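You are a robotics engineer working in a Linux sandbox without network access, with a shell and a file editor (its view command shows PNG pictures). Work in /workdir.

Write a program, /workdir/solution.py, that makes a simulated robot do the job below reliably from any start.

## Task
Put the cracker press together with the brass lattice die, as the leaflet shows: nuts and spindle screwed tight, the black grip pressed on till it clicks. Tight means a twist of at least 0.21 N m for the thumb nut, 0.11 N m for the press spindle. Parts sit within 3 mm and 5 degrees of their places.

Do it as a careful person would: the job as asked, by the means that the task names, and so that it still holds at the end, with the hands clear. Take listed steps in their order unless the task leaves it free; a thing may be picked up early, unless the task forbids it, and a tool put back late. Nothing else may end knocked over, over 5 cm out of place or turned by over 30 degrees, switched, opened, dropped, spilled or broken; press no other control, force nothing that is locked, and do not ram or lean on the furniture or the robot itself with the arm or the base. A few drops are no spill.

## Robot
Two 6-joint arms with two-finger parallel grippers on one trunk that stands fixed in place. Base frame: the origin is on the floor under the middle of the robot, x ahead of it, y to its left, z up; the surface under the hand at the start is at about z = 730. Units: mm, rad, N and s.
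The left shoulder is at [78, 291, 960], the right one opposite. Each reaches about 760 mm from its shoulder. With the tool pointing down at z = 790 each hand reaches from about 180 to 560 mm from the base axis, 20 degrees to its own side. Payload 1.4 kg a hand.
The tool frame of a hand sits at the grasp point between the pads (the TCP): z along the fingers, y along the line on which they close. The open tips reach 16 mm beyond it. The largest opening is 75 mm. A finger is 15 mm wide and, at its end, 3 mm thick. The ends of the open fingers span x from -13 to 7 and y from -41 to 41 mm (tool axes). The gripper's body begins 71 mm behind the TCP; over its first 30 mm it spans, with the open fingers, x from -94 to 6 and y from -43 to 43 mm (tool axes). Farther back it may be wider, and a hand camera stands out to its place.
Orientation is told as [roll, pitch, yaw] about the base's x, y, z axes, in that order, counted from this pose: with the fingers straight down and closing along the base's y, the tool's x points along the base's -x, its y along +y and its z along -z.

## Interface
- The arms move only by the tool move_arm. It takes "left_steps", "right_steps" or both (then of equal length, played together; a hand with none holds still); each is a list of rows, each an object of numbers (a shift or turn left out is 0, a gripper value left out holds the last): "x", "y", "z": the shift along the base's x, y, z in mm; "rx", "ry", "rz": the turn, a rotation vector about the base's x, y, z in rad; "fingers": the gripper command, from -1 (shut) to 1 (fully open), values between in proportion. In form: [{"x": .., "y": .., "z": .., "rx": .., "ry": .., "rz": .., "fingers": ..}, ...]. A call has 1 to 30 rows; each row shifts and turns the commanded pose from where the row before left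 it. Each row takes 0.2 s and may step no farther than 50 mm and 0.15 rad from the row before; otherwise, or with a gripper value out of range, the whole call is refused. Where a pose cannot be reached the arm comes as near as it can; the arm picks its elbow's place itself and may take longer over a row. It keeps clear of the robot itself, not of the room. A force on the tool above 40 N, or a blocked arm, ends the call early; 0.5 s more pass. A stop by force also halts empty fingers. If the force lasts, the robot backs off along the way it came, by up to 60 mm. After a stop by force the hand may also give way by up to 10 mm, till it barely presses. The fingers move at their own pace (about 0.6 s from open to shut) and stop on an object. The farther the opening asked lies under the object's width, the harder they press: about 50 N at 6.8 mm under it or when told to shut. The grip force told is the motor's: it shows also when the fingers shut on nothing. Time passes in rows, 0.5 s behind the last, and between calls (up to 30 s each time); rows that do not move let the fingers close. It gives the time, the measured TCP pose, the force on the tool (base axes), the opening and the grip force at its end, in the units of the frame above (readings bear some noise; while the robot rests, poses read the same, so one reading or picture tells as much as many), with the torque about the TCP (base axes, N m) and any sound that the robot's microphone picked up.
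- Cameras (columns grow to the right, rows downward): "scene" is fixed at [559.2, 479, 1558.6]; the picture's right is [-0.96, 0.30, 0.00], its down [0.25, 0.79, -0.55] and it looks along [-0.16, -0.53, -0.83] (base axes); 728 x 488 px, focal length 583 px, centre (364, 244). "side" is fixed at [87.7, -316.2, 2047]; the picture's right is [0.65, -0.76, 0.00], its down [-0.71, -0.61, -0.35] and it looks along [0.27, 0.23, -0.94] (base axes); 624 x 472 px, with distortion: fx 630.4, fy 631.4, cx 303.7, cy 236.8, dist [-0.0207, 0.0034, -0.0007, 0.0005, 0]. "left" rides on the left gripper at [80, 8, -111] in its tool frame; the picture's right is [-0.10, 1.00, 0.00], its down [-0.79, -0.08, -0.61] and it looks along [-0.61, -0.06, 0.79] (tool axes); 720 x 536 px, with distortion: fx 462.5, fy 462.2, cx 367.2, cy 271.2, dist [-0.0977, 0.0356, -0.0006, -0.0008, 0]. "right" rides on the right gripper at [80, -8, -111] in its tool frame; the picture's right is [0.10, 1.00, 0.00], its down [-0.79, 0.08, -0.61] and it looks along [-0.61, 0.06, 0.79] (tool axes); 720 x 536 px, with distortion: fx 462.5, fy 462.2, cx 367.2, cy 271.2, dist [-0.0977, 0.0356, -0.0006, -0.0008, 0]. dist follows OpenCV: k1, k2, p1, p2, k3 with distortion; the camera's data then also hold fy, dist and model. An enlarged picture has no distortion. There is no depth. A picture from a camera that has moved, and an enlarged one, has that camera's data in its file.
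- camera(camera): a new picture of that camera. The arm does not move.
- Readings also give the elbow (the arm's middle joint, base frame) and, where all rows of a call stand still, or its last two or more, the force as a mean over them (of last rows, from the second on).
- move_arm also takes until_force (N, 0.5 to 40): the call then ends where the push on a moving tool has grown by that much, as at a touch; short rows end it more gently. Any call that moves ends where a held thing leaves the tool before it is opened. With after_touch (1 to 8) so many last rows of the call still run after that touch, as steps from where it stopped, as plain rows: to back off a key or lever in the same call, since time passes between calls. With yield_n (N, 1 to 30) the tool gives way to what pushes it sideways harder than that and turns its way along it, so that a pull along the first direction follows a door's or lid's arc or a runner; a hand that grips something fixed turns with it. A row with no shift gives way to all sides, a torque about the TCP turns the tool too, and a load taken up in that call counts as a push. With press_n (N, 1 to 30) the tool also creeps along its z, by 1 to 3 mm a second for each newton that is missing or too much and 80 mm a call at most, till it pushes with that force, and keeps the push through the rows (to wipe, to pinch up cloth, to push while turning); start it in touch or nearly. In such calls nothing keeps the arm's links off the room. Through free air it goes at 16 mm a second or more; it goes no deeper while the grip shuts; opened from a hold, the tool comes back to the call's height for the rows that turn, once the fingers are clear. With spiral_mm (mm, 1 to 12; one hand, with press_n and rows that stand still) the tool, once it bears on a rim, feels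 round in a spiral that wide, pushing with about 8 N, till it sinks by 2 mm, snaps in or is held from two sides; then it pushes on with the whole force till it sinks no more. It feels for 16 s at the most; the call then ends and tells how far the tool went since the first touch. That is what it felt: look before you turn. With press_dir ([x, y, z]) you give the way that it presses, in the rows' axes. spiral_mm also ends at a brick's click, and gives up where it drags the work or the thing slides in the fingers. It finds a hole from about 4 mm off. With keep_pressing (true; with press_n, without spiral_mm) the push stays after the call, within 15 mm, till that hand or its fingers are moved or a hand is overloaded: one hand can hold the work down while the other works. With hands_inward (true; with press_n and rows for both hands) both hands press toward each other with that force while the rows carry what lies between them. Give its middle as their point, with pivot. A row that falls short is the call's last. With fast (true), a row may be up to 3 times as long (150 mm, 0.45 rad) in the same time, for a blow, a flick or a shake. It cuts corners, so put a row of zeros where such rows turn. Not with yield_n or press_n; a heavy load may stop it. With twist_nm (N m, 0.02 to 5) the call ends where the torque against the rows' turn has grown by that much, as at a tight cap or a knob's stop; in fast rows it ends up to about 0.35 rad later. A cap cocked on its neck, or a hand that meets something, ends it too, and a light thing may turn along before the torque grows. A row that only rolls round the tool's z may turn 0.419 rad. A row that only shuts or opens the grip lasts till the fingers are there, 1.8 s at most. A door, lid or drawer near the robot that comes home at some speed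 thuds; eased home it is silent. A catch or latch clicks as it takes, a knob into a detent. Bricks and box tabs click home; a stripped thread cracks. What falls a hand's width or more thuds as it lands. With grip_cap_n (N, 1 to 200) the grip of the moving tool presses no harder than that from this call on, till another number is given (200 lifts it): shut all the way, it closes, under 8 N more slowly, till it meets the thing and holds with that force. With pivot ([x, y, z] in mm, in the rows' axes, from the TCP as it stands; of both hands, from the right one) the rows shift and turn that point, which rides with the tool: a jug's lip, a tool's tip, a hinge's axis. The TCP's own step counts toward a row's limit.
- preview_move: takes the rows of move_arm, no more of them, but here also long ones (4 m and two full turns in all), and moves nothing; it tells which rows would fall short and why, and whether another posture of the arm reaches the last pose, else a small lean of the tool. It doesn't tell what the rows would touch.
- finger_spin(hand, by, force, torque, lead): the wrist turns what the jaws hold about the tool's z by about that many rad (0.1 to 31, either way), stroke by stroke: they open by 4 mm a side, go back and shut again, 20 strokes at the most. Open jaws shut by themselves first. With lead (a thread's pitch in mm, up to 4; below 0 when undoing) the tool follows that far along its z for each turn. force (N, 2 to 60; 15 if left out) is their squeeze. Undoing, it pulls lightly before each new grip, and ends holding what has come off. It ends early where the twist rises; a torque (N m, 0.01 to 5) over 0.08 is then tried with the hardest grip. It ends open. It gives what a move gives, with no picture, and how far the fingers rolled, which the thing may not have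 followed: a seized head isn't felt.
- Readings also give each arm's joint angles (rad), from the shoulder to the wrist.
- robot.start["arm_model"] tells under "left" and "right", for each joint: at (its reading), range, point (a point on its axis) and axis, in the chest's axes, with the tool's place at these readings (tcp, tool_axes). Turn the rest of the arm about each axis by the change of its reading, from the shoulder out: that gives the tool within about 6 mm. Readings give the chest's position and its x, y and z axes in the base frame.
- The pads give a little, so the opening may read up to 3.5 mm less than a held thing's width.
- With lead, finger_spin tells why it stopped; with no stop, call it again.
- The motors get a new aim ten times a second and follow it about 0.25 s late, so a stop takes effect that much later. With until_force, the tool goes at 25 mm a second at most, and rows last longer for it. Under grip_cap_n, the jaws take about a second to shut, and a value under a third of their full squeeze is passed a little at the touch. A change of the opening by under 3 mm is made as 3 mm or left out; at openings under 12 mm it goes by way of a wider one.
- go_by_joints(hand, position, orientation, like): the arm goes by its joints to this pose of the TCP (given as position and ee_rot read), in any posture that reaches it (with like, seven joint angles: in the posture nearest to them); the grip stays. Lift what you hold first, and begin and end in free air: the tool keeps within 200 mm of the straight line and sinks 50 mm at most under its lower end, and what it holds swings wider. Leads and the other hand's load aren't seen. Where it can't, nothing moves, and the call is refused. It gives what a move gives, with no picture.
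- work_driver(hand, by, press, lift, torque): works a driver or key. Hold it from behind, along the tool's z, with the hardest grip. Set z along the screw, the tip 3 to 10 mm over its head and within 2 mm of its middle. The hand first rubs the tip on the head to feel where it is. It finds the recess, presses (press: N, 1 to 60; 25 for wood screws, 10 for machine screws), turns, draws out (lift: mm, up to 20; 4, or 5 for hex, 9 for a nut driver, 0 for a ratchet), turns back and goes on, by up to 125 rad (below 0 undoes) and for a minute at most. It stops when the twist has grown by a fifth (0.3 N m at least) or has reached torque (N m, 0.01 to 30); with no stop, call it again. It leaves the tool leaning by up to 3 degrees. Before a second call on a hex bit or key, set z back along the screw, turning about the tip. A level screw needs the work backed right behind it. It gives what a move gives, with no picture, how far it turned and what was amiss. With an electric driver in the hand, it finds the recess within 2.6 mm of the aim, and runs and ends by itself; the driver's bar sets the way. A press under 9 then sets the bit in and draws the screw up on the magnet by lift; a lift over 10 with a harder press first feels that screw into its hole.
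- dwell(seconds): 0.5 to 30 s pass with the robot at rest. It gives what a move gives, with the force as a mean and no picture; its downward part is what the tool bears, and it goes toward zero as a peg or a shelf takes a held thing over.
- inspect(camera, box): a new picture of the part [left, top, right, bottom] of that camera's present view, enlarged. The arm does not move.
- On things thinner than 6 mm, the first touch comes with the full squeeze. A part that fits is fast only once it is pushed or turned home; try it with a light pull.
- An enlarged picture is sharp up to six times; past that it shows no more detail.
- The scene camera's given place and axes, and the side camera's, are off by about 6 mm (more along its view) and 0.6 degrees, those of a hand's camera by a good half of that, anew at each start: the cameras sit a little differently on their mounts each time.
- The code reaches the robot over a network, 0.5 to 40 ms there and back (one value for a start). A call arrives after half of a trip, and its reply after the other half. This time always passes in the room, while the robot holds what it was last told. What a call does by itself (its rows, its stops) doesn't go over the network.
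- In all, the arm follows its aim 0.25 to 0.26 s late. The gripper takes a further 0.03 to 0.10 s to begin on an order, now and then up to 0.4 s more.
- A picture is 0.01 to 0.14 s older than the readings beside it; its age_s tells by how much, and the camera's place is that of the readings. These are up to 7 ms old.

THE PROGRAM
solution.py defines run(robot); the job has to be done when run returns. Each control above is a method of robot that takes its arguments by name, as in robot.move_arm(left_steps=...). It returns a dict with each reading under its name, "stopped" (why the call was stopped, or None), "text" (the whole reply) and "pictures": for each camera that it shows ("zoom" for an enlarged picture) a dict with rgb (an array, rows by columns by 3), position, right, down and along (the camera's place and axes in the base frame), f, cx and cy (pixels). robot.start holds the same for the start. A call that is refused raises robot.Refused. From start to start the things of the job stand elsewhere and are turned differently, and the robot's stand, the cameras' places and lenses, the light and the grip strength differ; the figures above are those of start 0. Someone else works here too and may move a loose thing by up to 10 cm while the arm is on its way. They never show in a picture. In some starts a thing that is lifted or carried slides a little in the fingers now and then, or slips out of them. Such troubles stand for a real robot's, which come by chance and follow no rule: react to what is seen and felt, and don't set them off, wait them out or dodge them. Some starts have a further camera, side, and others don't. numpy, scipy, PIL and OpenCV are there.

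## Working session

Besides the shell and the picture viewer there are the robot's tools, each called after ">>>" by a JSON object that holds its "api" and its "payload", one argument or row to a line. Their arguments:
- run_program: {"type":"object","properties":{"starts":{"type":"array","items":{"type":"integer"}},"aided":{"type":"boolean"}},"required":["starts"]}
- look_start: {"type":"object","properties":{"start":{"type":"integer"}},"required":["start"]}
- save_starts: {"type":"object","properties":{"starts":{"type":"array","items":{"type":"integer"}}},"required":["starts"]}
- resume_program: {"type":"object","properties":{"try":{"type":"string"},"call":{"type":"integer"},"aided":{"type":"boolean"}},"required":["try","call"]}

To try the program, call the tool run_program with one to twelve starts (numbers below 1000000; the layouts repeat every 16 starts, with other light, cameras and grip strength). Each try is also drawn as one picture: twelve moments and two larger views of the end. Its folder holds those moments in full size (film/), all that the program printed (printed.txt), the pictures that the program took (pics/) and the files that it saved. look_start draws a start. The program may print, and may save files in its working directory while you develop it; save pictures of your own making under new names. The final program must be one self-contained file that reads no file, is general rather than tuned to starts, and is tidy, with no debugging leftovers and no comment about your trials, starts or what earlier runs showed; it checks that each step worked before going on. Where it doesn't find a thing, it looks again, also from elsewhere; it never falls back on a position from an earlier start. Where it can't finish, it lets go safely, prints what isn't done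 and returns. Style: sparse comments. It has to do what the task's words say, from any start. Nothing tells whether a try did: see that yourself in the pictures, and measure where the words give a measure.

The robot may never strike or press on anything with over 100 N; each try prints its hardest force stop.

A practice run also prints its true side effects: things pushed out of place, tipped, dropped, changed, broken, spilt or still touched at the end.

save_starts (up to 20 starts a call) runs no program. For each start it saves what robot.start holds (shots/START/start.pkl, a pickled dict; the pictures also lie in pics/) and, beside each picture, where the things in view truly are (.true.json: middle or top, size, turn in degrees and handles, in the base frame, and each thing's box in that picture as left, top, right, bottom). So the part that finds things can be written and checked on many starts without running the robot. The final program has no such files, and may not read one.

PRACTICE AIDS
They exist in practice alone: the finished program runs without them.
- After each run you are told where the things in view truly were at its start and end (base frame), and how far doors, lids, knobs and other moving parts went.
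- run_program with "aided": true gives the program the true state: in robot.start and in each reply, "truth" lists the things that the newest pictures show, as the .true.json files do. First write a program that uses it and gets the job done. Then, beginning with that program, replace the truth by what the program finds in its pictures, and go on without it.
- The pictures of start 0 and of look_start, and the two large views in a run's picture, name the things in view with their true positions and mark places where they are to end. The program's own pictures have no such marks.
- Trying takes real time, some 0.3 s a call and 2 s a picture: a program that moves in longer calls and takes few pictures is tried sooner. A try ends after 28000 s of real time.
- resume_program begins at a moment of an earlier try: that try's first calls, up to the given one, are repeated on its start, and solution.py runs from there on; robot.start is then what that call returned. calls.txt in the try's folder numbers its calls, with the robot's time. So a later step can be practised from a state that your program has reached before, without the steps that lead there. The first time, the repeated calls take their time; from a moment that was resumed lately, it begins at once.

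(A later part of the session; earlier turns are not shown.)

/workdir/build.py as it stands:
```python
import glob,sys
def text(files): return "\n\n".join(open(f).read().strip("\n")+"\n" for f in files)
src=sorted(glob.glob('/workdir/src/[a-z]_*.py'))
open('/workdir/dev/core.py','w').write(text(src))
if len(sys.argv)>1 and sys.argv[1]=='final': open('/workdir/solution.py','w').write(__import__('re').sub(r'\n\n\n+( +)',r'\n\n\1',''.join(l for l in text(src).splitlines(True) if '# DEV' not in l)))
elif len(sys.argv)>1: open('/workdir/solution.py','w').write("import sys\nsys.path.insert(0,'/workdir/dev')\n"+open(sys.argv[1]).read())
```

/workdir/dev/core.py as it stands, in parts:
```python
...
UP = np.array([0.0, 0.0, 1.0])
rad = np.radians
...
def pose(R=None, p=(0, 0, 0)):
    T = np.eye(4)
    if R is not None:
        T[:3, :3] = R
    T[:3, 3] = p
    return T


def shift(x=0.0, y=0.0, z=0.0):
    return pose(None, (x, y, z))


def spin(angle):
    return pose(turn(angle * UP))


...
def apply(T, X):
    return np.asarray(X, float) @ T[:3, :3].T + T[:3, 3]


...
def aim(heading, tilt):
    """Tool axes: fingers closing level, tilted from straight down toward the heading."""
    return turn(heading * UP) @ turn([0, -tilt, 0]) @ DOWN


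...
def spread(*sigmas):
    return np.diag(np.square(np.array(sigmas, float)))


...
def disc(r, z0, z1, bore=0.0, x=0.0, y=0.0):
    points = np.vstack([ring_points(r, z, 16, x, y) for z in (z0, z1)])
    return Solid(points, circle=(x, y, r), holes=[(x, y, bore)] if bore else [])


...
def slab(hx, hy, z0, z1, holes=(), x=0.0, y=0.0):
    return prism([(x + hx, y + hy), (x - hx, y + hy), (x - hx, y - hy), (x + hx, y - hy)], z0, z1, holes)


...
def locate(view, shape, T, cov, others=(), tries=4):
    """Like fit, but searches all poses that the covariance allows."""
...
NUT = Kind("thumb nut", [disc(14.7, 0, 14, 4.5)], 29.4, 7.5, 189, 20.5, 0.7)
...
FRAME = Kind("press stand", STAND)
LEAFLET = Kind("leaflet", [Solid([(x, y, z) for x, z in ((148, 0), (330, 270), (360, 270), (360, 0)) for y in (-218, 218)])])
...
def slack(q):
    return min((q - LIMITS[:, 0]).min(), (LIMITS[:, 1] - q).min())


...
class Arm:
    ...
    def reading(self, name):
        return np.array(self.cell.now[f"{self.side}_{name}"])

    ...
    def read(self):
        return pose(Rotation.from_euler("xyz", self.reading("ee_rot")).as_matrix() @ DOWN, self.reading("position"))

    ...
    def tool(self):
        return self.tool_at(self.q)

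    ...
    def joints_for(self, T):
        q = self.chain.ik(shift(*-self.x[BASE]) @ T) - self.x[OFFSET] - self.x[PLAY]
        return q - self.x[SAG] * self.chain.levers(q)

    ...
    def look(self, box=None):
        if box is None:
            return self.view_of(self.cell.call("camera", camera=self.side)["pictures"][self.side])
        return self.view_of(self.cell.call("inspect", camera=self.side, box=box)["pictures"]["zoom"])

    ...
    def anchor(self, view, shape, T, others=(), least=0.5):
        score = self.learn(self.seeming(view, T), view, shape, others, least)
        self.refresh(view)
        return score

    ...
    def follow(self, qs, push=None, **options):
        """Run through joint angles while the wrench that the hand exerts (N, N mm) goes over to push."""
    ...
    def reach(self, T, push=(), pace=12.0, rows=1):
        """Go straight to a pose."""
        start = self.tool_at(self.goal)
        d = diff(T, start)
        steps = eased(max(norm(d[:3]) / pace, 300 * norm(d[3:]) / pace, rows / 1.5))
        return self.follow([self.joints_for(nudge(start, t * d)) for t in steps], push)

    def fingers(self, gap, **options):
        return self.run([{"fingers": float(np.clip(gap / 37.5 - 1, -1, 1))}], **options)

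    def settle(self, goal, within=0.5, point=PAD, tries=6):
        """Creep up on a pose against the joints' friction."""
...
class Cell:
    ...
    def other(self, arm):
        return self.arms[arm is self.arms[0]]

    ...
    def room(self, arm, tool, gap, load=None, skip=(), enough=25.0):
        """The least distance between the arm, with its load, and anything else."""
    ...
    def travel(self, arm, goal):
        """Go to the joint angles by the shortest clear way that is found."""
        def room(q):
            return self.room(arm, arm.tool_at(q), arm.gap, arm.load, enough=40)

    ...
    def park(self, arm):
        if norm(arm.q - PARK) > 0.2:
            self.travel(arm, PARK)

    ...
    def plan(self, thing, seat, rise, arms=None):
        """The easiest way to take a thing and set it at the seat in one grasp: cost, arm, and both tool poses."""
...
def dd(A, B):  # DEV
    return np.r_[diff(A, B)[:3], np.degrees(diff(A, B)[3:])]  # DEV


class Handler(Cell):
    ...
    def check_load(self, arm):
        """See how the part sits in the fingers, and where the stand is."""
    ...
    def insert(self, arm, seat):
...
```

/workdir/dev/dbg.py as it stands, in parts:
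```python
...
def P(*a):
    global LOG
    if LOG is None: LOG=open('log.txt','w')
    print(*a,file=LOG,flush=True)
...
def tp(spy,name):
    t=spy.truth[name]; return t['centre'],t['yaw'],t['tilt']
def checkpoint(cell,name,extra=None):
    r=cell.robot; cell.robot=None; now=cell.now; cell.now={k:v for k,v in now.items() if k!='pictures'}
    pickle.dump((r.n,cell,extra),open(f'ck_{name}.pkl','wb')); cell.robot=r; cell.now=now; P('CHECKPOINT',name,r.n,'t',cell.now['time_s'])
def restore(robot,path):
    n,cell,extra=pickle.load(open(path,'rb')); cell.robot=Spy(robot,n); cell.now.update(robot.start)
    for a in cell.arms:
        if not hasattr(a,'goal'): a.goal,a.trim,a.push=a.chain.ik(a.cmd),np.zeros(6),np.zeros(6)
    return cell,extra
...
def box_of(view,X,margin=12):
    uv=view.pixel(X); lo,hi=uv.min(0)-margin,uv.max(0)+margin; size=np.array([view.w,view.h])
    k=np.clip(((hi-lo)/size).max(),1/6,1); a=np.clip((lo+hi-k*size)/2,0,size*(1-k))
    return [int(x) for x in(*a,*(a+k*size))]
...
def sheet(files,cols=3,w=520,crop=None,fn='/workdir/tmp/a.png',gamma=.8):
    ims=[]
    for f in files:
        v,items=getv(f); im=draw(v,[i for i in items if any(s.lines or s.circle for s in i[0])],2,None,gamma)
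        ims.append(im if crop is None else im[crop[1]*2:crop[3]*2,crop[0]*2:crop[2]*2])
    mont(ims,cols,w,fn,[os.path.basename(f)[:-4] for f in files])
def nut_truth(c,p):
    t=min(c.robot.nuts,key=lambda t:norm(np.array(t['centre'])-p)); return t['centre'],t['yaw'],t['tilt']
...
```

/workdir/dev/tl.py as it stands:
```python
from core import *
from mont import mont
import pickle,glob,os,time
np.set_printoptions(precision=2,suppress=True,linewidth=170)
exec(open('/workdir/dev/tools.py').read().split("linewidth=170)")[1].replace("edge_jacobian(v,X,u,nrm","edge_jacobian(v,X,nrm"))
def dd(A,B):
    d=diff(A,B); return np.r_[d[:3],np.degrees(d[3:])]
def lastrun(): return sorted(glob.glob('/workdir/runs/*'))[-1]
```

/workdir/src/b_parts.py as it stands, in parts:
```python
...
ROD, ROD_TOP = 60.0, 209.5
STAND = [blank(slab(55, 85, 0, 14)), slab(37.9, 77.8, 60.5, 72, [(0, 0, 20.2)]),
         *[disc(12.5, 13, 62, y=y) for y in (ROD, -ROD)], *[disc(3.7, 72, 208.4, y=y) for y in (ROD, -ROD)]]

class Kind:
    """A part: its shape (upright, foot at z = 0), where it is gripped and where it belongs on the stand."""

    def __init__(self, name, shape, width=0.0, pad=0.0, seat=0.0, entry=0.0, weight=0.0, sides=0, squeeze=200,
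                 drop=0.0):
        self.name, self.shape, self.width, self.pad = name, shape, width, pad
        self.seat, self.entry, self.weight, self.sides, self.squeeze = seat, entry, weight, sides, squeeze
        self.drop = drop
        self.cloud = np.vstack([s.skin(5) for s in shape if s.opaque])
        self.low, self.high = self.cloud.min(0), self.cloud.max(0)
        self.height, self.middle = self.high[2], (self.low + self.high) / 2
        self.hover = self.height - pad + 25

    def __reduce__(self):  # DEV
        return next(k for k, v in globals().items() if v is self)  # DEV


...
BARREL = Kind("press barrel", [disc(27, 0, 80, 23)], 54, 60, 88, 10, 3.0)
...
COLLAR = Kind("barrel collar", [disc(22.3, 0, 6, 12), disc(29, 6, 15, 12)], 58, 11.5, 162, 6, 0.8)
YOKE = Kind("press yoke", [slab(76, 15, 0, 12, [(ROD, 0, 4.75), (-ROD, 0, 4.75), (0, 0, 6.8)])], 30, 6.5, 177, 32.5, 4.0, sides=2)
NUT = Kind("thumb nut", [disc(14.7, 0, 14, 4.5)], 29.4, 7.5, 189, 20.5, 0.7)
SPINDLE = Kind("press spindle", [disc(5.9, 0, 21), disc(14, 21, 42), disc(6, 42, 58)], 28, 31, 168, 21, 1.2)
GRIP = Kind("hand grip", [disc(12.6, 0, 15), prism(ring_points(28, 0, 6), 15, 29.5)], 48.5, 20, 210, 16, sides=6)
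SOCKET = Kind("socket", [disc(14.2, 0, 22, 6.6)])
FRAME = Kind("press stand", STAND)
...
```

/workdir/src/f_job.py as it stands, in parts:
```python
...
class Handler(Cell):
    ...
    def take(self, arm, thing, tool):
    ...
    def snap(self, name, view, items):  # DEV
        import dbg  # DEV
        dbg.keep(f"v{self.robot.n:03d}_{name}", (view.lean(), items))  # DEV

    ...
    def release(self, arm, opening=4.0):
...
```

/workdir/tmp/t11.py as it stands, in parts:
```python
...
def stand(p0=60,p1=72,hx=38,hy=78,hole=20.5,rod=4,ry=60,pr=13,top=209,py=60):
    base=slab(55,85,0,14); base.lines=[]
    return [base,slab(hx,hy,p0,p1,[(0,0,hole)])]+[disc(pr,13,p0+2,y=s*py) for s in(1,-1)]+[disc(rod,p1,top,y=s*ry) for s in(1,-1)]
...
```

View /workdir/tmp/a.png

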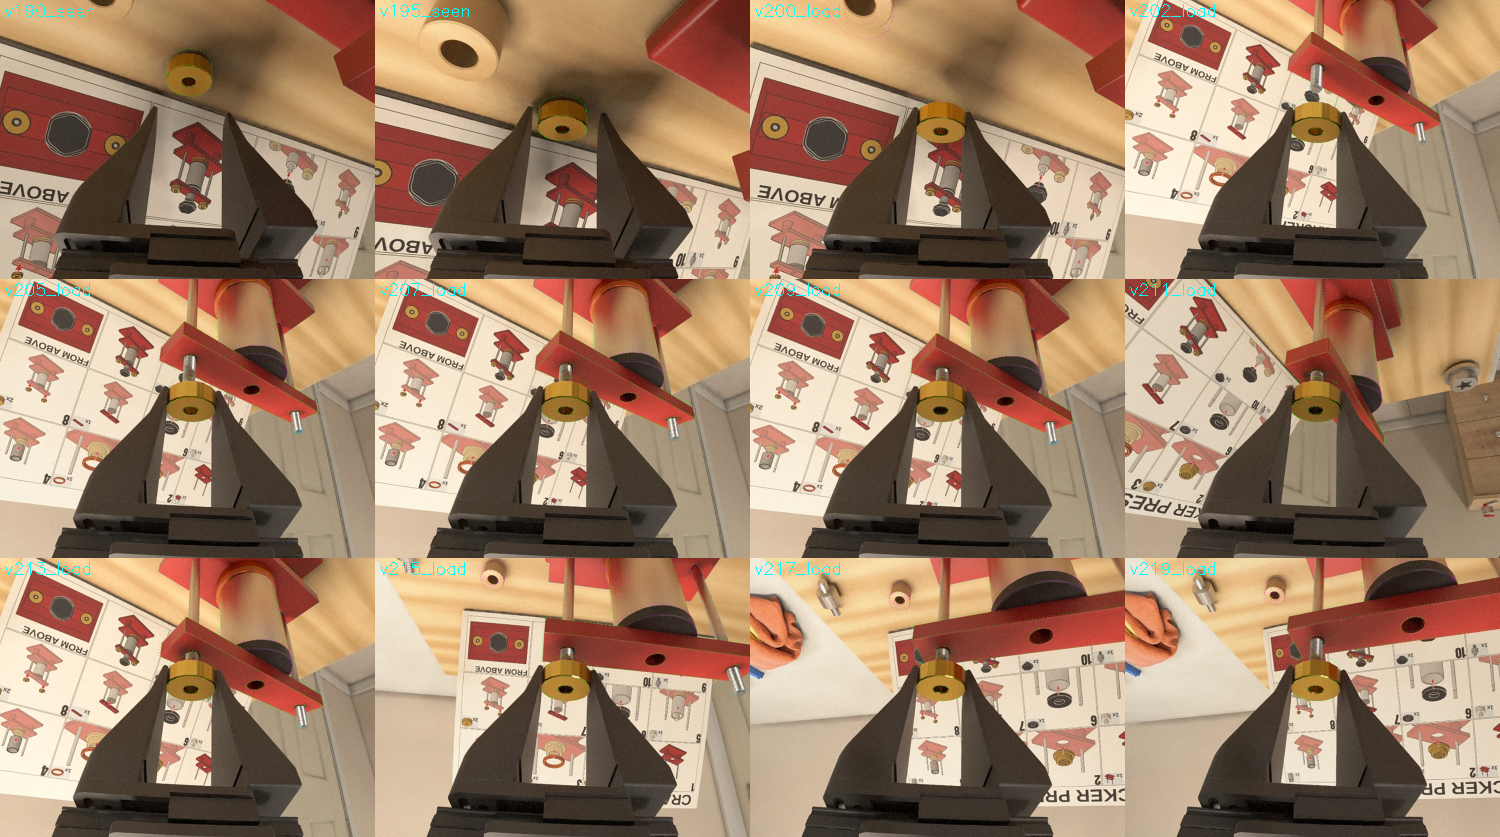

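```bash
cd /workdir && cat > tmp/e1.py <<'E'
from dbg import *
def run(robot):
    c,(seat,side)=restore(robot,'/workdir/runs/020_start2/ck_nuton.pkl'); a=c.arms[side=='right']
    k=NUT
    def at(z,x=0.,y=0.,yaw=0.): return shift(x,y,z)@seat@spin(yaw)@inv(a.load.T)
    def see(tag):
        c.check_load(a); P(tag,dd(a.tool@a.load.T,seat),nut_truth(c,seat[:3,3]),a.reading('wrist_force'),a.reading('torque'),c.now.get('sound'))
    a.reach(at(0),-1.5*UP,pace=4); see('down')
    P(c.now['text'])
    checkpoint(c,'nutdown',(seat,a.side))
    def go(y0,y1,z=0): a.follow([a.joints_for(at(z,yaw=y)) for y in np.linspace(y0,y1,int(abs(y1-y0)/.12)+2)])
    go(0,.6); see('back')
    go(.6,-.9); see('fwd')
    for i in range(5):
        h=(a.tool@a.load.T)[2,3]-seat[2,3]
        a.follow([a.joints_for(at(h,yaw=-.9))]*2,np.zeros(6)); a.fingers(42)
        go(-.9,.6,h); a.settle(at(h,yaw=.6),1.,tries=3); see('open')
        a.fingers(0,grip_cap_n=12); P(a.gap,a.reading('gripper_force'))
        a.follow([a.goal],-1.5*UP); go(.6,-.9,h); see('fwd')
    checkpoint(c,'nut5',(seat,a.side))
E
python3 build.py tmp/e1.py
```

```text
(no output)
```

>>> {"api": "resume_program", "payload": {
  "try": "020_start2",
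  "call": 209,
  "aided": true
}}

```text
start 2: the program ran to its end; ended at 354 s after 59 calls; force stops 0; side effects: press nut1 is still touched; picture: runs/021_start2/film.png
truly, at the start (base frame, mm): lattice die middle [465.0, 222.0, 759.0], turned 168.0 degrees; sealing ring middle [384.0, 89.0, 746.0], turned 100.0 degrees; press barrel middle [579.0, 178.0, 782.0], turned 55.0 degrees; piston middle [485.0, 111.0, 767.0], turned -19.0 degrees; barrel collar middle [582.0, 267.0, 749.0], turned 6.0 degrees; press yoke middle [355.0, -35.0, 748.0], turned -90.0 degrees; thumb nut middle [367.0, -286.0, 749.0], turned 60.0 degrees; thumb nut middle [605.0, -114.0, 749.0], turned -8.0 degrees; press spindle middle [540.0, -278.0, 756.0], turned -15.0 degrees; hand grip middle [441.0, -156.0, 757.0], turned -12.0 degrees; star die middle [350.0, 215.0, 759.0], turned -90.0 degrees; press stand middle [485.0, -25.0, 847.0], turned -90.0 degrees; orange t-shirt middle [560.0, -478.0, 752.0], its own corners (two of the hem, then the upper outer ends) [[583.0, -529.0, 733.0], [554.0, -474.0, 732.0], [622.0, -446.0, 731.0], [445.0, -522.0, 731.0]], the middle of its top edge [525.0, -433.0, 732.0], 22% lying open; plywood work board middle [570.0, -25.0, 747.0], turned -90.0 degrees; folded teal t-shirt middle [443.0, -777.0, 761.0], turned -89.0 degrees; folded teal t-shirt middle [454.0, -784.0, 740.0], turned -91.0 degrees
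truly, at the end (base frame, mm): lattice die middle [484.0, -24.0, 823.0], turned 172.0 degrees; sealing ring middle [485.0, -24.0, 826.0], turned 134.0 degrees; press barrel middle [484.0, -24.0, 870.0], turned 7.0 degrees; barrel collar middle [485.0, -24.0, 911.0], turned -38.0 degrees; press yoke middle [486.0, -24.0, 925.0], turned -91.0 degrees; thumb nut middle [367.0, -286.0, 749.0], turned 60.0 degrees; thumb nut middle [485.0, -85.0, 944.0], turned -151.0 degrees; press spindle middle [541.0, -275.0, 756.0], turned 74.0 degrees; hand grip middle [441.0, -156.0, 757.0], turned -12.0 degrees; press stand middle [485.0, -25.0, 847.0], turned -90.0 degrees; plywood work board middle [570.0, -25.0, 747.0], turned -90.0 degrees; leaflet middle [734.0, -25.0, 875.0], turned -90.0 degrees; star die middle [350.0, 215.0, 759.0], turned -90.0 degrees
```

```bash
cd /workdir && d=$(ls -d runs/* | tail -1); cat $d/log.txt
```

```text
  load 0.66 0.84 [-0.18  0.08  0.6  -0.06  0.76  0.03] 28.3
down [ 1.96  1.47  5.52 -0.07 -0.16 -0.06] ([485.0, -85.0, 945.0], -2.0, 0) [0.8 0.2 4.1] [-0.09  0.09  0.06] None
taken
CHECKPOINT nutdown 211 t 282.5
  load 0.59 0.7 [ 0.52  0.47  0.52  0.04  0.04 -0.02] 28.6
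back [ 1.5   4.17  4.14  0.81 -0.5  32.74] ([485.0, -85.0, 945.0], 2.0, 0) [-10.4  -1.8  -2.6] [-0.02 -0.11 -0.42] None
  load 0.56 0.67 [ 0.48 -0.62  0.15  0.13 -0.29 -0.06] 28.6
fwd [  4.65  -1.53   4.64   0.3   -2.08 -51.  ] ([485.0, -85.0, 945.0], -82.0, 0) [-2.  -1.8  0.2] [-0.39  0.26  0.08] None
  load 0.59 0.76 [-2.63  0.04 -1.64  0.03 -0.01 -0.01] 41.6
open [ 0.3   2.1   5.02 -0.19  0.09 34.71] ([485.0, -85.0, 945.0], -83.0, 0) [-1.7 -1.  -2.5] [ 0.05 -0.06  0.07] None
28.6 9.0
  load 0.68 0.79 [ 0.55 -0.29  0.95  0.05  0.72 -0.02] 28.4
fwd [  2.52  -0.56   5.45   0.07   0.13 -51.54] ([485.0, -85.0, 945.0], -167.0, 0) [-8.  -8.  -0.4] [ 0.16 -0.02  0.13] None
  load 0.64 0.66 [-1.13  0.   -0.53 -0.08  0.02  0.04] 42.5
open [-0.11  1.29  5.22  0.03  0.31 34.75] ([485.0, -85.0, 945.0], -167.0, 0) [6.8 3.1 2.5] [-0.04  0.05  0.05] None
29.7 11.1
  load 0.6 0.73 [-0.45 -0.07  0.25  0.14  0.63 -0.07] 29.7
fwd [  1.93  -0.65   5.61   0.09   0.4  -51.46] ([485.0, -85.0, 944.0], 107.0, 0) [-1.  -1.3  0.6] [-0.05  0.03  0.06] None
  load 0.57 0.7 [-2.11 -0.07 -1.54 -0.1   0.04  0.05] 41.8
open [-0.64  1.17  5.16  0.18  0.35 34.71] ([485.0, -85.0, 944.0], 106.0, 0) [3.  0.9 1.2] [-0.03  0.04 -0.05] None
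29.0 10.9
  load 0.67 0.79 [ 0.03  0.17  0.74  0.11  0.93 -0.05] 29.0
fwd [  1.95  -0.4    5.44  -0.14   0.39 -51.77] ([485.0, -85.0, 944.0], 19.0, 0) [-7.  -7.4  0.3] [ 0.14 -0.09  0.1 ] None
  load 0.54 0.7 [-0.13 -0.49  0.45  0.08  0.21 -0.04] 41.9
open [-0.24  1.05  4.87  0.06  0.26 34.69] ([485.0, -85.0, 944.0], 19.0, 0) [-1.2 -0.3  0.3] [0.   0.05 0.01] None
29.2 8.8
  load 0.68 0.8 [-1.46  0.14 -0.78  0.03  0.56 -0.01] 29.0
fwd [  2.03  -0.8    4.6   -0.1    0.47 -51.78] ([485.0, -85.0, 944.0], -65.0, 0) [-3.8 -4.8  0.3] [0.07 0.01 0.08] None
  load 0.59 0.71 [ 0.02  0.04 -0.29  0.17  0.18 -0.09] 41.9
open [-0.92  0.26  4.94 -0.39  0.14 34.74] ([485.0, -85.0, 944.0], -65.0, 0) [-4.6 -0.6 -1.4] [ 0.02 -0.06  0.01] None
29.3 12.6
  load 0.64 0.73 [-0.14  0.6   0.44  0.17  0.74 -0.08] 29.3
fwd [  0.92  -0.14   5.46  -0.06   0.45 -51.1 ] ([485.0, -85.0, 944.0], -151.0, 0) [6.2 4.4 3.1] [-0.05  0.16  0.11] None
CHECKPOINT nut5 268 t 354.0
```

```bash
cd /workdir && python3 - <<'E'
p='src/b_parts.py'; s=open(p).read()
s=s.replace('''

class Kind:''','''YOKED = STAND + [slab(15, 76, 177, 189, [(0, ROD, 4.75), (0, -ROD, 4.75), (0, 0, 6.8)])]


class Kind:''',1)
open(p,'w').write(s)
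p='src/f_job.py'; s=open(p).read()
s+='''
    def sweep(self, thing, seat):
        """The longest clear stroke about a screw's axis: the arm and its tool poses, clockwise from above."""
        kind, best = thing.kind, (0, None, None)
        yoke = [t for t in self.things if t.kind is YOKE]
        for arm, tilt in itertools.product(self.arms, rad([57, 65, 50, 42])):
            run = []
            for heading in np.arange(2.2, -2.2, -0.07):
                tool = shift(*seat[:3, 3] + kind.turn_at * UP) @ pose(aim(heading, tilt)) @ shift(z=-8)
                fine = (min(slack(arm.joints_for(shift(z=z) @ tool)) for z in (0, 10)) > 0.08
                        and self.room(arm, tool, kind.width + 14, skip=[thing] + yoke, enough=10) >= 10
                        and self.room(arm, shift(z=8) @ tool, kind.width + 14, skip=[thing], enough=10) >= 10)
                run = run + [tool] if fine else []
                merit = min(len(run), 33) - 12 * abs(tilt - rad(57))
                if merit > best[0]:
                    best = merit, arm, run
        return best[1:]
'''
open(p,'w').write(s)
p='src/b_parts.py'; s=open(p).read()
s=s.replace("SOCKET = ","NUT.turn_at, SPINDLE.turn_at = 12, 35\nSOCKET = ",1)
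open(p,'w').write(s)
E
cat > tmp/e1.py <<'E'
from dbg import *
def run(robot):
    c,(seat,side)=restore(robot,'/workdir/runs/020_start2/ck_nutdown.pkl'.replace('020','021')); a=c.arms[side=='right']
    k=NUT
    t=c.release(a,12); seat=c.stand@shift(0,-60,k.seat); t.T=shift(z=6)@seat
    t0=time.time(); a,tools=c.sweep(t,seat); P(a.side,len(tools),np.degrees(acos(-tools[0][2,2])),time.time()-t0)
    a.fingers(k.width+14)
    h=6
    c.travel(a,a.joints_for(shift(z=h+25)@tools[0]))
    def see(tag):
        v=a.look(); s=a.anchor(v,YOKED,c.stand,[(t.kind.shape,t.T) for t in c.things if t.kind in(BARREL,COLLAR,NUT)])
        T,s2,_=locate(v,k.shape,shift(z=h)@seat,spread(.5,.5,1.5,.003,.003,.003),[(YOKED,c.stand)]); t.T=T
        c.snap('nut',v,[(YOKED,c.stand),(k.shape,T)])
        P(tag,round(s,2),round(s2,2),dd(T,seat)[:3],'tool',dd(a.tool,shift(z=h)@tools[0])[:3],nut_truth(c,seat[:3,3]),c.now['time_s'])
        return T[2,3]-seat[2,3]
    h=see('hover'); a.reach(shift(z=h)@tools[0]); 
    for i in range(30):
        h=see('open')
        if h<1.2: checkpoint(c,f'low{i}',(seat,a.side,tools,h,c.things.index(t)))
        a.settle(shift(z=h)@tools[0],1.5,tries=2)
        a.fingers(0,grip_cap_n=12); g=a.gap,a.reading('gripper_force')
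        qs=[a.joints_for(shift(z=h)@T) for T in tools]
        a.follow([qs[0],qs[1]]+qs[2:-2:2]+qs[-2:],-1*UP)
        P('   ',g,a.reading('torque'),a.reading('wrist_force'),dd(a.tool,shift(z=h)@tools[-1]),c.now.get('sound'))
        a.follow([qs[-1]],np.zeros(6)); a.fingers(k.width+14)
        a.follow([qs[-2]]+qs[-3:1:-2]+qs[1::-1])
        if h<0.3 and i>20: break
E
python3 build.py tmp/e1.py
```

```text
(no output)
```

>>> {"api": "resume_program", "payload": {
  "try": "021_start2",
  "call": 211,
  "aided": true
}}

```text
start 2: the program ran to its end; ended at 585 s after 162 calls; force stops 0; side effects: none; picture: runs/022_start2/film.png
truly, at the start (base frame, mm): lattice die middle [465.0, 222.0, 759.0], turned 168.0 degrees; sealing ring middle [384.0, 89.0, 746.0], turned 100.0 degrees; press barrel middle [579.0, 178.0, 782.0], turned 55.0 degrees; piston middle [485.0, 111.0, 767.0], turned -19.0 degrees; barrel collar middle [582.0, 267.0, 749.0], turned 6.0 degrees; press yoke middle [355.0, -35.0, 748.0], turned -90.0 degrees; thumb nut middle [367.0, -286.0, 749.0], turned 60.0 degrees; thumb nut middle [605.0, -114.0, 749.0], turned -8.0 degrees; press spindle middle [540.0, -278.0, 756.0], turned -15.0 degrees; hand grip middle [441.0, -156.0, 757.0], turned -12.0 degrees; star die middle [350.0, 215.0, 759.0], turned -90.0 degrees; press stand middle [485.0, -25.0, 847.0], turned -90.0 degrees; orange t-shirt middle [560.0, -478.0, 752.0], its own corners (two of the hem, then the upper outer ends) [[583.0, -529.0, 733.0], [554.0, -474.0, 732.0], [622.0, -446.0, 731.0], [445.0, -522.0, 731.0]], the middle of its top edge [525.0, -433.0, 732.0], 22% lying open; plywood work board middle [570.0, -25.0, 747.0], turned -90.0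 degrees; folded teal t-shirt middle [443.0, -777.0, 761.0], turned -89.0 degrees; folded teal t-shirt middle [454.0, -784.0, 740.0], turned -91.0 degrees
truly, at the end (base frame, mm): lattice die middle [484.0, -24.0, 823.0], turned 172.0 degrees; sealing ring middle [485.0, -24.0, 826.0], turned 134.0 degrees; press barrel middle [484.0, -24.0, 870.0], turned 8.0 degrees; barrel collar middle [486.0, -23.0, 914.0], turned -36.0 degrees; press yoke middle [486.0, -25.0, 927.0], turned -90.0 degrees; thumb nut middle [367.0, -286.0, 749.0], turned 60.0 degrees; thumb nut middle [485.0, -85.0, 936.0], turned 82.0 degrees; press spindle middle [541.0, -275.0, 756.0], turned 74.0 degrees; hand grip middle [441.0, -156.0, 757.0], turned -12.0 degrees; press stand middle [485.0, -25.0, 847.0], turned -90.0 degrees; plywood work board middle [570.0, -25.0, 747.0], turned -90.0 degrees; leaflet middle [734.0, -25.0, 875.0], turned -90.0 degrees; star die middle [350.0, 215.0, 759.0], turned -90.0 degrees; orange t-shirt middle [560.0, -478.0, 752.0], its own corners (two of the hem, then the upper outer ends) [[583.0, -529.0, 733.0], [554.0, -474.0, 732.0], [622.0, -446.0, 731.0], [445.0, -522.0, 731.0]], the middle of its top edge [525.0, -433.0, 732.0], 22% lying open
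```

```bash
cd /workdir && d=$(ls -d runs/* | tail -1); cat $d/log.txt
```

```text
right 33 57.00000000000001 0.5217146873474121
hover 0.68 0.52 [-0.29 -0.16  6.46] tool [-3.23 -0.87 25.25] ([485.0, -85.0, 945.0], -2.0, 0) 293.3
open 0.61 0.34 [-0.15 -0.07  6.38] tool [-0.75 -1.07 -0.98] ([485.0, -85.0, 945.0], -2.0, 0) 294.6
    (28.8, array(11.4)) [0.08 0.01 0.13] [-3.4 -7.2  0. ] [-1.35  0.05 -2.46 -0.06  0.63  0.03] None
open 0.61 0.59 [-0.39 -0.09  6.6 ] tool [ 0.12 -0.43  2.25] ([485.0, -85.0, 945.0], -130.0, 0) 308.6
    (29.3, array(13.7)) [0.12 0.   0.08] [-0.1 -3.7 -0.9] [-0.64 -0.62 -2.24  0.03  0.44  0.04] None
open 0.61 0.53 [0.03 0.   5.76] tool [-1.23  0.91  1.23] ([485.0, -85.0, 944.0], 102.0, 0) 321.9
    (28.4, array(14.8)) [-0.04  0.2   0.13] [-3.9 -7.  -1.1] [-1.35 -0.2  -3.56  0.06  0.76  0.31] None
open 0.64 0.43 [-0.1   0.03  5.89] tool [-0.14 -0.03  1.32] ([485.0, -85.0, 944.0], -27.0, 0) 335.5
    (29.3, array(13.6)) [ 0.06 -0.03  0.09] [-0.9 -5.2  0.3] [-0.22 -0.79 -2.48 -0.04  0.45 -0.51] None
open 0.63 0.51 [ 0.03 -0.    5.39] tool [-0.41  0.17  0.25] ([485.0, -85.0, 944.0], -156.0, 0) 347.7
    (28.6, array(13.2)) [-0.04  0.01  0.05] [-0.1 -4.2  0.3] [ 1.26 -1.24  0.01 -0.28 -0.27 -0.29] None
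open 0.64 0.41 [-0.03  0.06  5.01] tool [-0.19 -0.38  1.14] ([485.0, -85.0, 943.0], 79.0, 0) 359.9
    (29.3, array(13.5)) [ 0.09 -0.03  0.06] [-0.8 -3.7 -0.2] [-0.17 -0.65 -1.91 -0.17  0.2  -0.26] None
open 0.64 0.44 [-0.19 -0.05  4.01] tool [-0.99  0.59 -0.25] ([485.0, -85.0, 943.0], -50.0, 0) 372.8
    (29.0, array(13.3)) [-0.07  0.13  0.1 ] [3.9 0.5 2.4] [ 0.69 -0.83  1.16 -0.2  -0.12 -0.18] None
open 0.64 0.47 [-0.19 -0.    4.24] tool [-2.34  0.2   1.09] ([485.0, -85.0, 942.0], -171.0, 0) 385.4
    (29.3, array(13.6)) [0.04 0.05 0.06] [ 1.3 -2.8 -0.2] [ 0.45 -1.04 -2.9  -0.18  0.2  -0.26] None
open 0.63 0.36 [0.12 0.04 3.69] tool [-1.91  0.03  0.27] ([485.0, -85.0, 942.0], 60.0, 0) 398.3
    (28.8, array(13.8)) [ 0.11 -0.03  0.05] [-1.5 -4.   0.2] [-0.56 -0.55 -2.75 -0.03  0.39  0.01] None
open 0.69 0.37 [0.07 0.06 3.13] tool [-1.45  0.38  0.76] ([485.0, -85.0, 941.0], -65.0, 0) 411.2
    (29.2, array(13.5)) [-0.06 -0.06  0.06] [-0.6 -3.8  0. ] [-0.13 -0.83 -0.58 -0.16  0.06 -0.1 ] None
open 0.66 0.55 [-0.24 -0.06  2.05] tool [ 0.09 -0.46 -0.41] ([485.0, -85.0, 941.0], 166.0, 0) 424.1
    (29.0, array(13.7)) [-0.03  0.03  0.11] [-3.7 -6.9 -0.5] [-0.62 -0.4   1.   -0.03 -0.1  -0.16] None
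open 0.64 0.51 [0.09 0.04 2.  ] tool [-0.31 -0.29  1.01] ([485.0, -85.0, 940.0], 39.0, 0) 436.2
    (29.0, array(13.6)) [-0.05 -0.03  0.03] [-2.3 -4.5 -0.4] [-1.35  0.01 -0.18 -0.23  0.22 -0.06] None
open 0.66 0.5 [-0.08 -0.06  1.49] tool [-1.25 -0.61  0.54] ([485.0, -85.0, 940.0], -89.0, 0) 448.4
    (29.5, array(8.)) [-0.07 -0.04  0.01] [-2.5 -4.1  0.6] [-2.19  0.09 -2.81 -0.09  0.61  0.07] None
open 0.64 0.42 [-0.25 -0.08  1.46] tool [-1.53 -0.35  0.3 ] ([485.0, -85.0, 940.0], 149.0, 0) 461.1
    (29.3, array(13.9)) [-0.08  0.03  0.09] [-0.6 -4.5 -0.4] [-0.5  -0.36 -2.24 -0.26  0.1  -0.11] None
open 0.56 0.55 [-0.17 -0.05  0.36] tool [-2.15  0.47 -0.88] ([485.0, -85.0, 939.0], 22.0, 0) 474.5
CHECKPOINT low14 315 t 474.5
    (29.0, array(13.5)) [-0.04  0.06  0.13] [-2.1 -6.6 -0.1] [-0.08 -0.73 -1.21 -0.05 -0.24 -0.2 ] None
open 0.56 0.58 [-0.3  -0.12 -0.03] tool [-2.2   0.36 -0.02] ([485.0, -85.0, 939.0], -105.0, 0) 488.3
CHECKPOINT low15 323 t 488.3
    (29.2, array(13.6)) [0.   0.06 0.12] [-3.4 -7.9 -0.8] [-0.56 -0.34 -0.59 -0.24 -0.05 -0.12] None
open 0.62 0.57 [-0.29 -0.08  0.34] tool [-0.65 -0.86  0.29] ([485.0, -85.0, 938.0], 126.0, 0) 501.4
CHECKPOINT low16 330 t 501.4
    (29.2, array(13.3)) [-0.06 -0.1   0.08] [-2.9 -7.2 -0.1] [-0.2  -0.43 -2.15 -0.54 -0.35 -0.25] None
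open 0.52 0.4 [-0.22 -0.04 -0.2 ] tool [-3.35  0.2  -0.43] ([485.0, -85.0, 938.0], -2.0, 0) 513.6
CHECKPOINT low17 336 t 513.6
    (28.4, array(13.7)) [ 0.03 -0.1   0.08] [-2.2 -4.1  0.2] [-2.2   0.24 -1.13 -0.21  0.47  0.05] None
open 0.56 0.45 [-0.17 -0.01  0.81] tool [-1.63 -2.89  1.75] ([485.0, -85.0, 937.0], -132.0, 0) 527.3
CHECKPOINT low18 344 t 527.3
    (29.3, array(14.1)) [-0.07  0.03  0.06] [ 0.3 -3.7  0.5] [-0.18 -0.54 -3.01 -0.35  0.17  0.22] None
open 0.35 0.45 [0.18 0.01 2.3 ] tool [-2.35  0.7  -0.77] ([485.0, -85.0, 937.0], 100.0, 0) 540.5
    (28.3, array(13.2)) [-0.16 -0.01  0.05] [-0.5 -5.  -0.6] [ 0.6  -1.12 -2.18 -0.14  0.01 -0.43] None
open 0.31 0.73 [-0.01  0.03 -1.8 ] tool [-1.95 -0.39  0.08] ([485.0, -85.0, 936.0], -27.0, 0) 554.3
CHECKPOINT low20 359 t 554.3
    (29.3, array(13.8)) [-0.09  0.04  0.03] [-1.2 -3.2  0.2] [-1.36 -0.14  0.58 -0.13 -0.05  0.08] None
open 0.33 0.53 [ 0.09 -0.03 -2.76] tool [-1.88 -0.49 -0.2 ] ([485.0, -85.0, 936.0], -155.0, 0) 567.2
CHECKPOINT low21 366 t 567.2
    (29.2, array(12.5)) [-0.07  0.08  0.14] [-3.  -6.  -0.1] [-2.75  0.04 -0.57 -0.37  0.15 -0.01] None
```

```bash
cd /workdir && python3 - <<'E'
import sys
sys.path.insert(0,'dev')
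from dbg import *
fs=sorted(glob.glob('runs/022_start2/v*.pkl'))
sheet([fs[i] for i in(1,11,15,17,19,20,21,22)],4,380,crop=(200,100,520,400))
E
```

```text
(no output)
```

View /workdir/tmp/a.png

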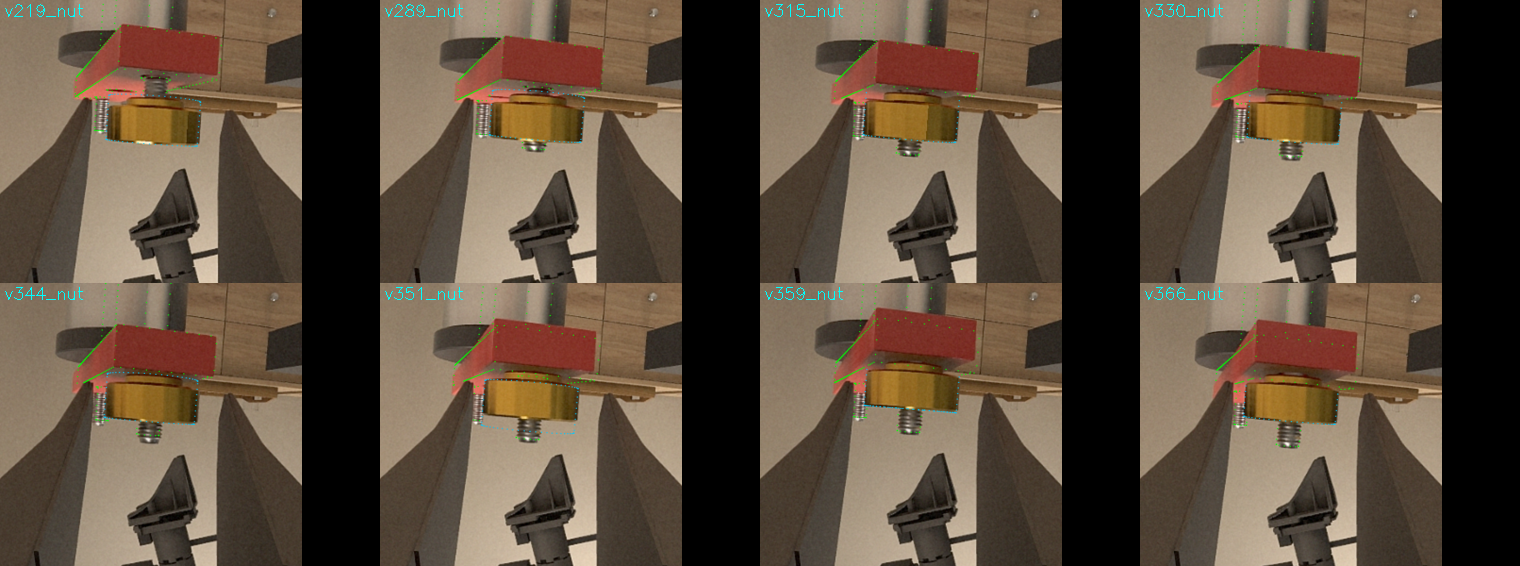

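```bash
cd /workdir && python3 - <<'E'
p='src/b_parts.py'; s=open(p).read()
s=s.replace('[disc(14.7, 0, 14, 4.5)], 29.4, 7.5, 189, 20.5, 0.7)','[disc(9, 0, 3, 4.2), disc(14.8, 3, 14, 4.2)], 29.4, 8.5, 189, 20.5, 0.7)')
open(p,'w').write(s)
E
python3 build.py; cat dev/tools.py | sed -n 1,60p
```

```text
from geo import *
from mont import mont
import pickle
np.set_printoptions(precision=2,suppress=True,linewidth=170)
def draw(v,items,scale=1,crop=None,gamma=1):
    im=cv2.resize((255*(v.rgb/255.)**gamma).astype(np.uint8),None,fx=scale,fy=scale,interpolation=cv2.INTER_CUBIC); U=[]
    for i,(sh,T) in enumerate(items):
        _,u,_=visible_edges(v,sh,T,[o for j,o in enumerate(items) if j!=i],step=7/scale+2); U.append(u)
        for p in (u+.5)*scale-.5: cv2.circle(im,(int(round(p[0]*16)),int(round(p[1]*16))),11,[(0,255,0),(0,200,255),(255,0,255)][i%3],-1,cv2.LINE_AA,4)
    if crop is not None and len(U[0]):
        U=U[0]*scale; a=np.maximum(U.min(0)-crop,0).astype(int);b=(U.max(0)+crop).astype(int); im=im[a[1]:b[1],a[0]:b[0]]
    return im
def bundle(vs,Ts,make,par,free,cov,sigs=(3,2,2,1.5,1,1,1),others=None):
    par=dict(par); T0=list(Ts); Ts=list(Ts); Pi=inv(cov)
    for sig in sigs:
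        sh=make(**par); n=len(free); H=np.eye(n)*.3; g=np.zeros(n); keep=[]; res=[]
        for i,(v,T) in enumerate(zip(vs,Ts)):
            X,u,nrm,ok,cnt=visible_edges(v,sh,T,others[i] if others else (),full=True)
            off,w0=nearest_edges(v,u,nrm,sig); A=edge_jacobian(v,X,u,nrm,T[:3,3]); eye=apply(inv(T),v.eye)
            B=np.stack([((v.pixel(apply(T,outline(make(**{**par,k:par[k]+.02}),eye,1,cnt)[0][ok]))-u)*nrm).sum(1)/.02 for k in free],1)
            w=w0/(1+(off/(.8*sig))**2)**2/sig**2; res.append(np.mean(w0*(np.abs(off)<1)))
            Ha=inv((A*w[:,None]).T@A+Pi); C=(A*w[:,None]).T@B; ga=A.T@(w*off)-Pi@diff(T,T0[i])
            H+=(B*w[:,None]).T@B-C.T@Ha@C; g+=B.T@(w*off)-C.T@Ha@ga; keep.append((Ha,C,ga))
        d=np.linalg.solve(H,g)
        for k,x in zip(free,d): par[k]+=x
        Ts=[nudge(T,Ha@(ga-C@d)) for T,(Ha,C,ga) in zip(Ts,keep)]
    return {k:round(float(x),2) for k,x in par.items()},Ts,np.array(res)
```

```bash
cd /workdir && cat >> src/f_job.py <<'E'

    def gauge(self, arm, thing, seat):
        """How far a screw stands above its seat."""
        view = arm.look()
        s = \
        arm.anchor(view, YOKED, self.stand, [(t.kind.shape, t.T) for t in self.things if t.kind not in (FRAME, YOKE, LEAFLET)])
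        T = shift(z=thing.T[2, 3] - seat[2, 3]) @ seat
        T, score, _ = locate(view, thing.kind.shape, T, spread(0.5, 0.5, 1.0, 0.003, 0.003, 0.003), [(YOKED, self.stand)])
        thing.T = T
        self.snap("gauge", view, [(YOKED, self.stand), (thing.kind.shape, T)])  # DEV
        P("  gauge", round(s, 2), round(score, 2), dd(T, seat)[:3], self.now["time_s"])  # DEV
        return T[2, 3] - seat[2, 3]

    def stroke(self, arm, tools, height, width, squeeze, **options):
        qs = [arm.joints_for(shift(z=height) @ T) for T in tools]
        arm.fingers(0, grip_cap_n=squeeze)
        arm.follow(qs[:2] + qs[3:-1:2] + qs[-1:], -0.5 * UP, **options)
        P("    stroke", arm.gap, arm.reading("gripper_force"), arm.reading("torque"), dd(arm.tool, shift(z=height) @ tools[-1]), self.now.get("sound"))  # DEV
        arm.fingers(width + 14)
        arm.follow(qs[:-3:-1] + qs[-4:0:-2] + qs[:1], np.zeros(6))

    def come_to(self, thing, seat):
        arm, tools = self.sweep(thing, seat)
        P("sweep", arm.side, len(tools), np.degrees(acos(-tools[0][2, 2])))  # DEV
        self.park(self.other(arm))
        arm.fingers(thing.kind.width + 14)
        self.travel(arm, arm.joints_for(shift(z=thing.T[2, 3] - seat[2, 3] + 25) @ tools[0]))
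        arm.reach(shift(z=self.gauge(arm, thing, seat)) @ tools[0])
        return arm, tools
E
cat > tmp/e1.py <<'E'
from dbg import *
def run(robot):
    c,(seat,side,tools,h,i)=restore(robot,'/workdir/runs/022_start2/ck_low14.pkl'); a=c.arms[side=='right']
    n1=c.things[i]; s1=seat
    v=a.look(); z=a.look(box_of(v,apply(n1.T,NUT.cloud),25)); c.snap('zoom',z,[(NUT.shape,n1.T)])
    c.gauge(a,n1,s1)
    a.reach(shift(z=25)@a.tool)
    k=NUT
    t=min((t for t in c.things if t.kind is k),key=lambda t:t.T[2,3]); seat=c.stand@shift(0,60,k.seat)
    k.drop=7
    cost,a,A,B=c.plan(t,seat,k.entry+15-7); P('plan',k.name,a.side,round(cost,1),np.degrees(acos(-A[2,2])))
    s2=seat; seat=shift(z=-k.drop)@B@inv(A)@t.T
    c.take(a,t,A); c.insert(a,seat); t=c.release(a,12); P('left',dd(t.T,s2),nut_truth(c,s2[:3,3]))
    checkpoint(c,'nut2on',(s1,s2,c.things.index(n1),c.things.index(t)))
    a,tools=c.come_to(t,s2)
    for i in range(30):
        h=c.gauge(a,t,s2); P(i,nut_truth(c,s2[:3,3]))
        if h<.8: break
        c.stroke(a,tools,h,k.width,200)
    checkpoint(c,'nut2low',(s1,s2,c.things.index(n1),c.things.index(t),a.side,tools))
    for i,f in enumerate((12,12,12,12,12,12)):
        c.stroke(a,tools,0,k.width,f); c.gauge(a,t,s2); P(f,nut_truth(c,s2[:3,3]),nut_truth(c,s1[:3,3]),tp(c.robot,'press yoke'))
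E
python3 build.py tmp/e1.py
```

```text
(no output)
```

>>> {"api": "resume_program", "payload": {
  "try": "022_start2",
  "call": 315,
  "aided": true
}}

```text
start 2: the program crashed; ended at 795 s after 171 calls; force stops 0; side effects: press nut0 is still touched; picture: runs/023_start2/film.png
truly, at the start (base frame, mm): lattice die middle [465.0, 222.0, 759.0], turned 168.0 degrees; sealing ring middle [384.0, 89.0, 746.0], turned 100.0 degrees; press barrel middle [579.0, 178.0, 782.0], turned 55.0 degrees; piston middle [485.0, 111.0, 767.0], turned -19.0 degrees; barrel collar middle [582.0, 267.0, 749.0], turned 6.0 degrees; press yoke middle [355.0, -35.0, 748.0], turned -90.0 degrees; thumb nut middle [367.0, -286.0, 749.0], turned 60.0 degrees; thumb nut middle [605.0, -114.0, 749.0], turned -8.0 degrees; press spindle middle [540.0, -278.0, 756.0], turned -15.0 degrees; hand grip middle [441.0, -156.0, 757.0], turned -12.0 degrees; star die middle [350.0, 215.0, 759.0], turned -90.0 degrees; press stand middle [485.0, -25.0, 847.0], turned -90.0 degrees; orange t-shirt middle [560.0, -478.0, 752.0], its own corners (two of the hem, then the upper outer ends) [[583.0, -529.0, 733.0], [554.0, -474.0, 732.0], [622.0, -446.0, 731.0], [445.0, -522.0, 731.0]], the middle of its top edge [525.0, -433.0, 732.0], 22% lying open; plywood work board middle [570.0, -25.0, 747.0], turned -90.0 degrees; folded teal t-shirt middle [443.0, -777.0, 761.0], turned -89.0 degrees; folded teal t-shirt middle [454.0, -784.0, 740.0], turned -91.0 degrees
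truly, at the end (base frame, mm): lattice die middle [485.0, -24.0, 823.0], turned 172.0 degrees; sealing ring middle [485.0, -24.0, 826.0], turned 134.0 degrees; press barrel middle [484.0, -24.0, 870.0], turned 7.0 degrees; barrel collar middle [485.0, -25.0, 912.0], turned -37.0 degrees; press yoke middle [485.0, -24.0, 925.0], turned -90.0 degrees; thumb nut middle [486.0, 35.0, 937.0], turned -177.0 degrees; thumb nut middle [485.0, -85.0, 940.0], turned 121.0 degrees; press spindle middle [541.0, -275.0, 756.0], turned 74.0 degrees; hand grip middle [441.0, -156.0, 757.0], turned -12.0 degrees; press stand middle [485.0, -25.0, 847.0], turned -90.0 degrees; plywood work board middle [570.0, -25.0, 747.0], turned -90.0 degrees; leaflet middle [734.0, -25.0, 875.0], turned -90.0 degrees; star die middle [350.0, 215.0, 759.0], turned -90.0 degrees
Traceback (most recent call last):
  File "solution.py", line 24, in run
    c.stroke(a,tools,0,k.width,f); c.gauge(a,t,s2); P(f,nut_truth(c,s2[:3,3]),nut_truth(c,s1[:3,3]),tp(c.robot,'press yoke'))
    ~~~~~~~~^^^^^^^^^^^^^^^^^^^^^
  File "/workdir/dev/core.py", line 1069, in stroke
    arm.follow(qs[:2] + qs[3:-1:2] + qs[-1:], -0.5 * UP, **options)
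    ~~~~~~~~~~^^^^^^^^^^^^^^^^^^^^^^^^^^^^^^^^^^^^^^^^^^^^^^^^^^^^^
  File "/workdir/dev/core.py", line 704, in follow
    return self.run(rows, **options)
           ~~~~~~~~^^^^^^^^^^^^^^^^^
  File "/workdir/dev/core.py", line 687, in run
    raise Trouble(stopped)
core.Trouble: stopped in row 8 (right hand): the held thing left the tool; the commanded pose is now the measured one
```

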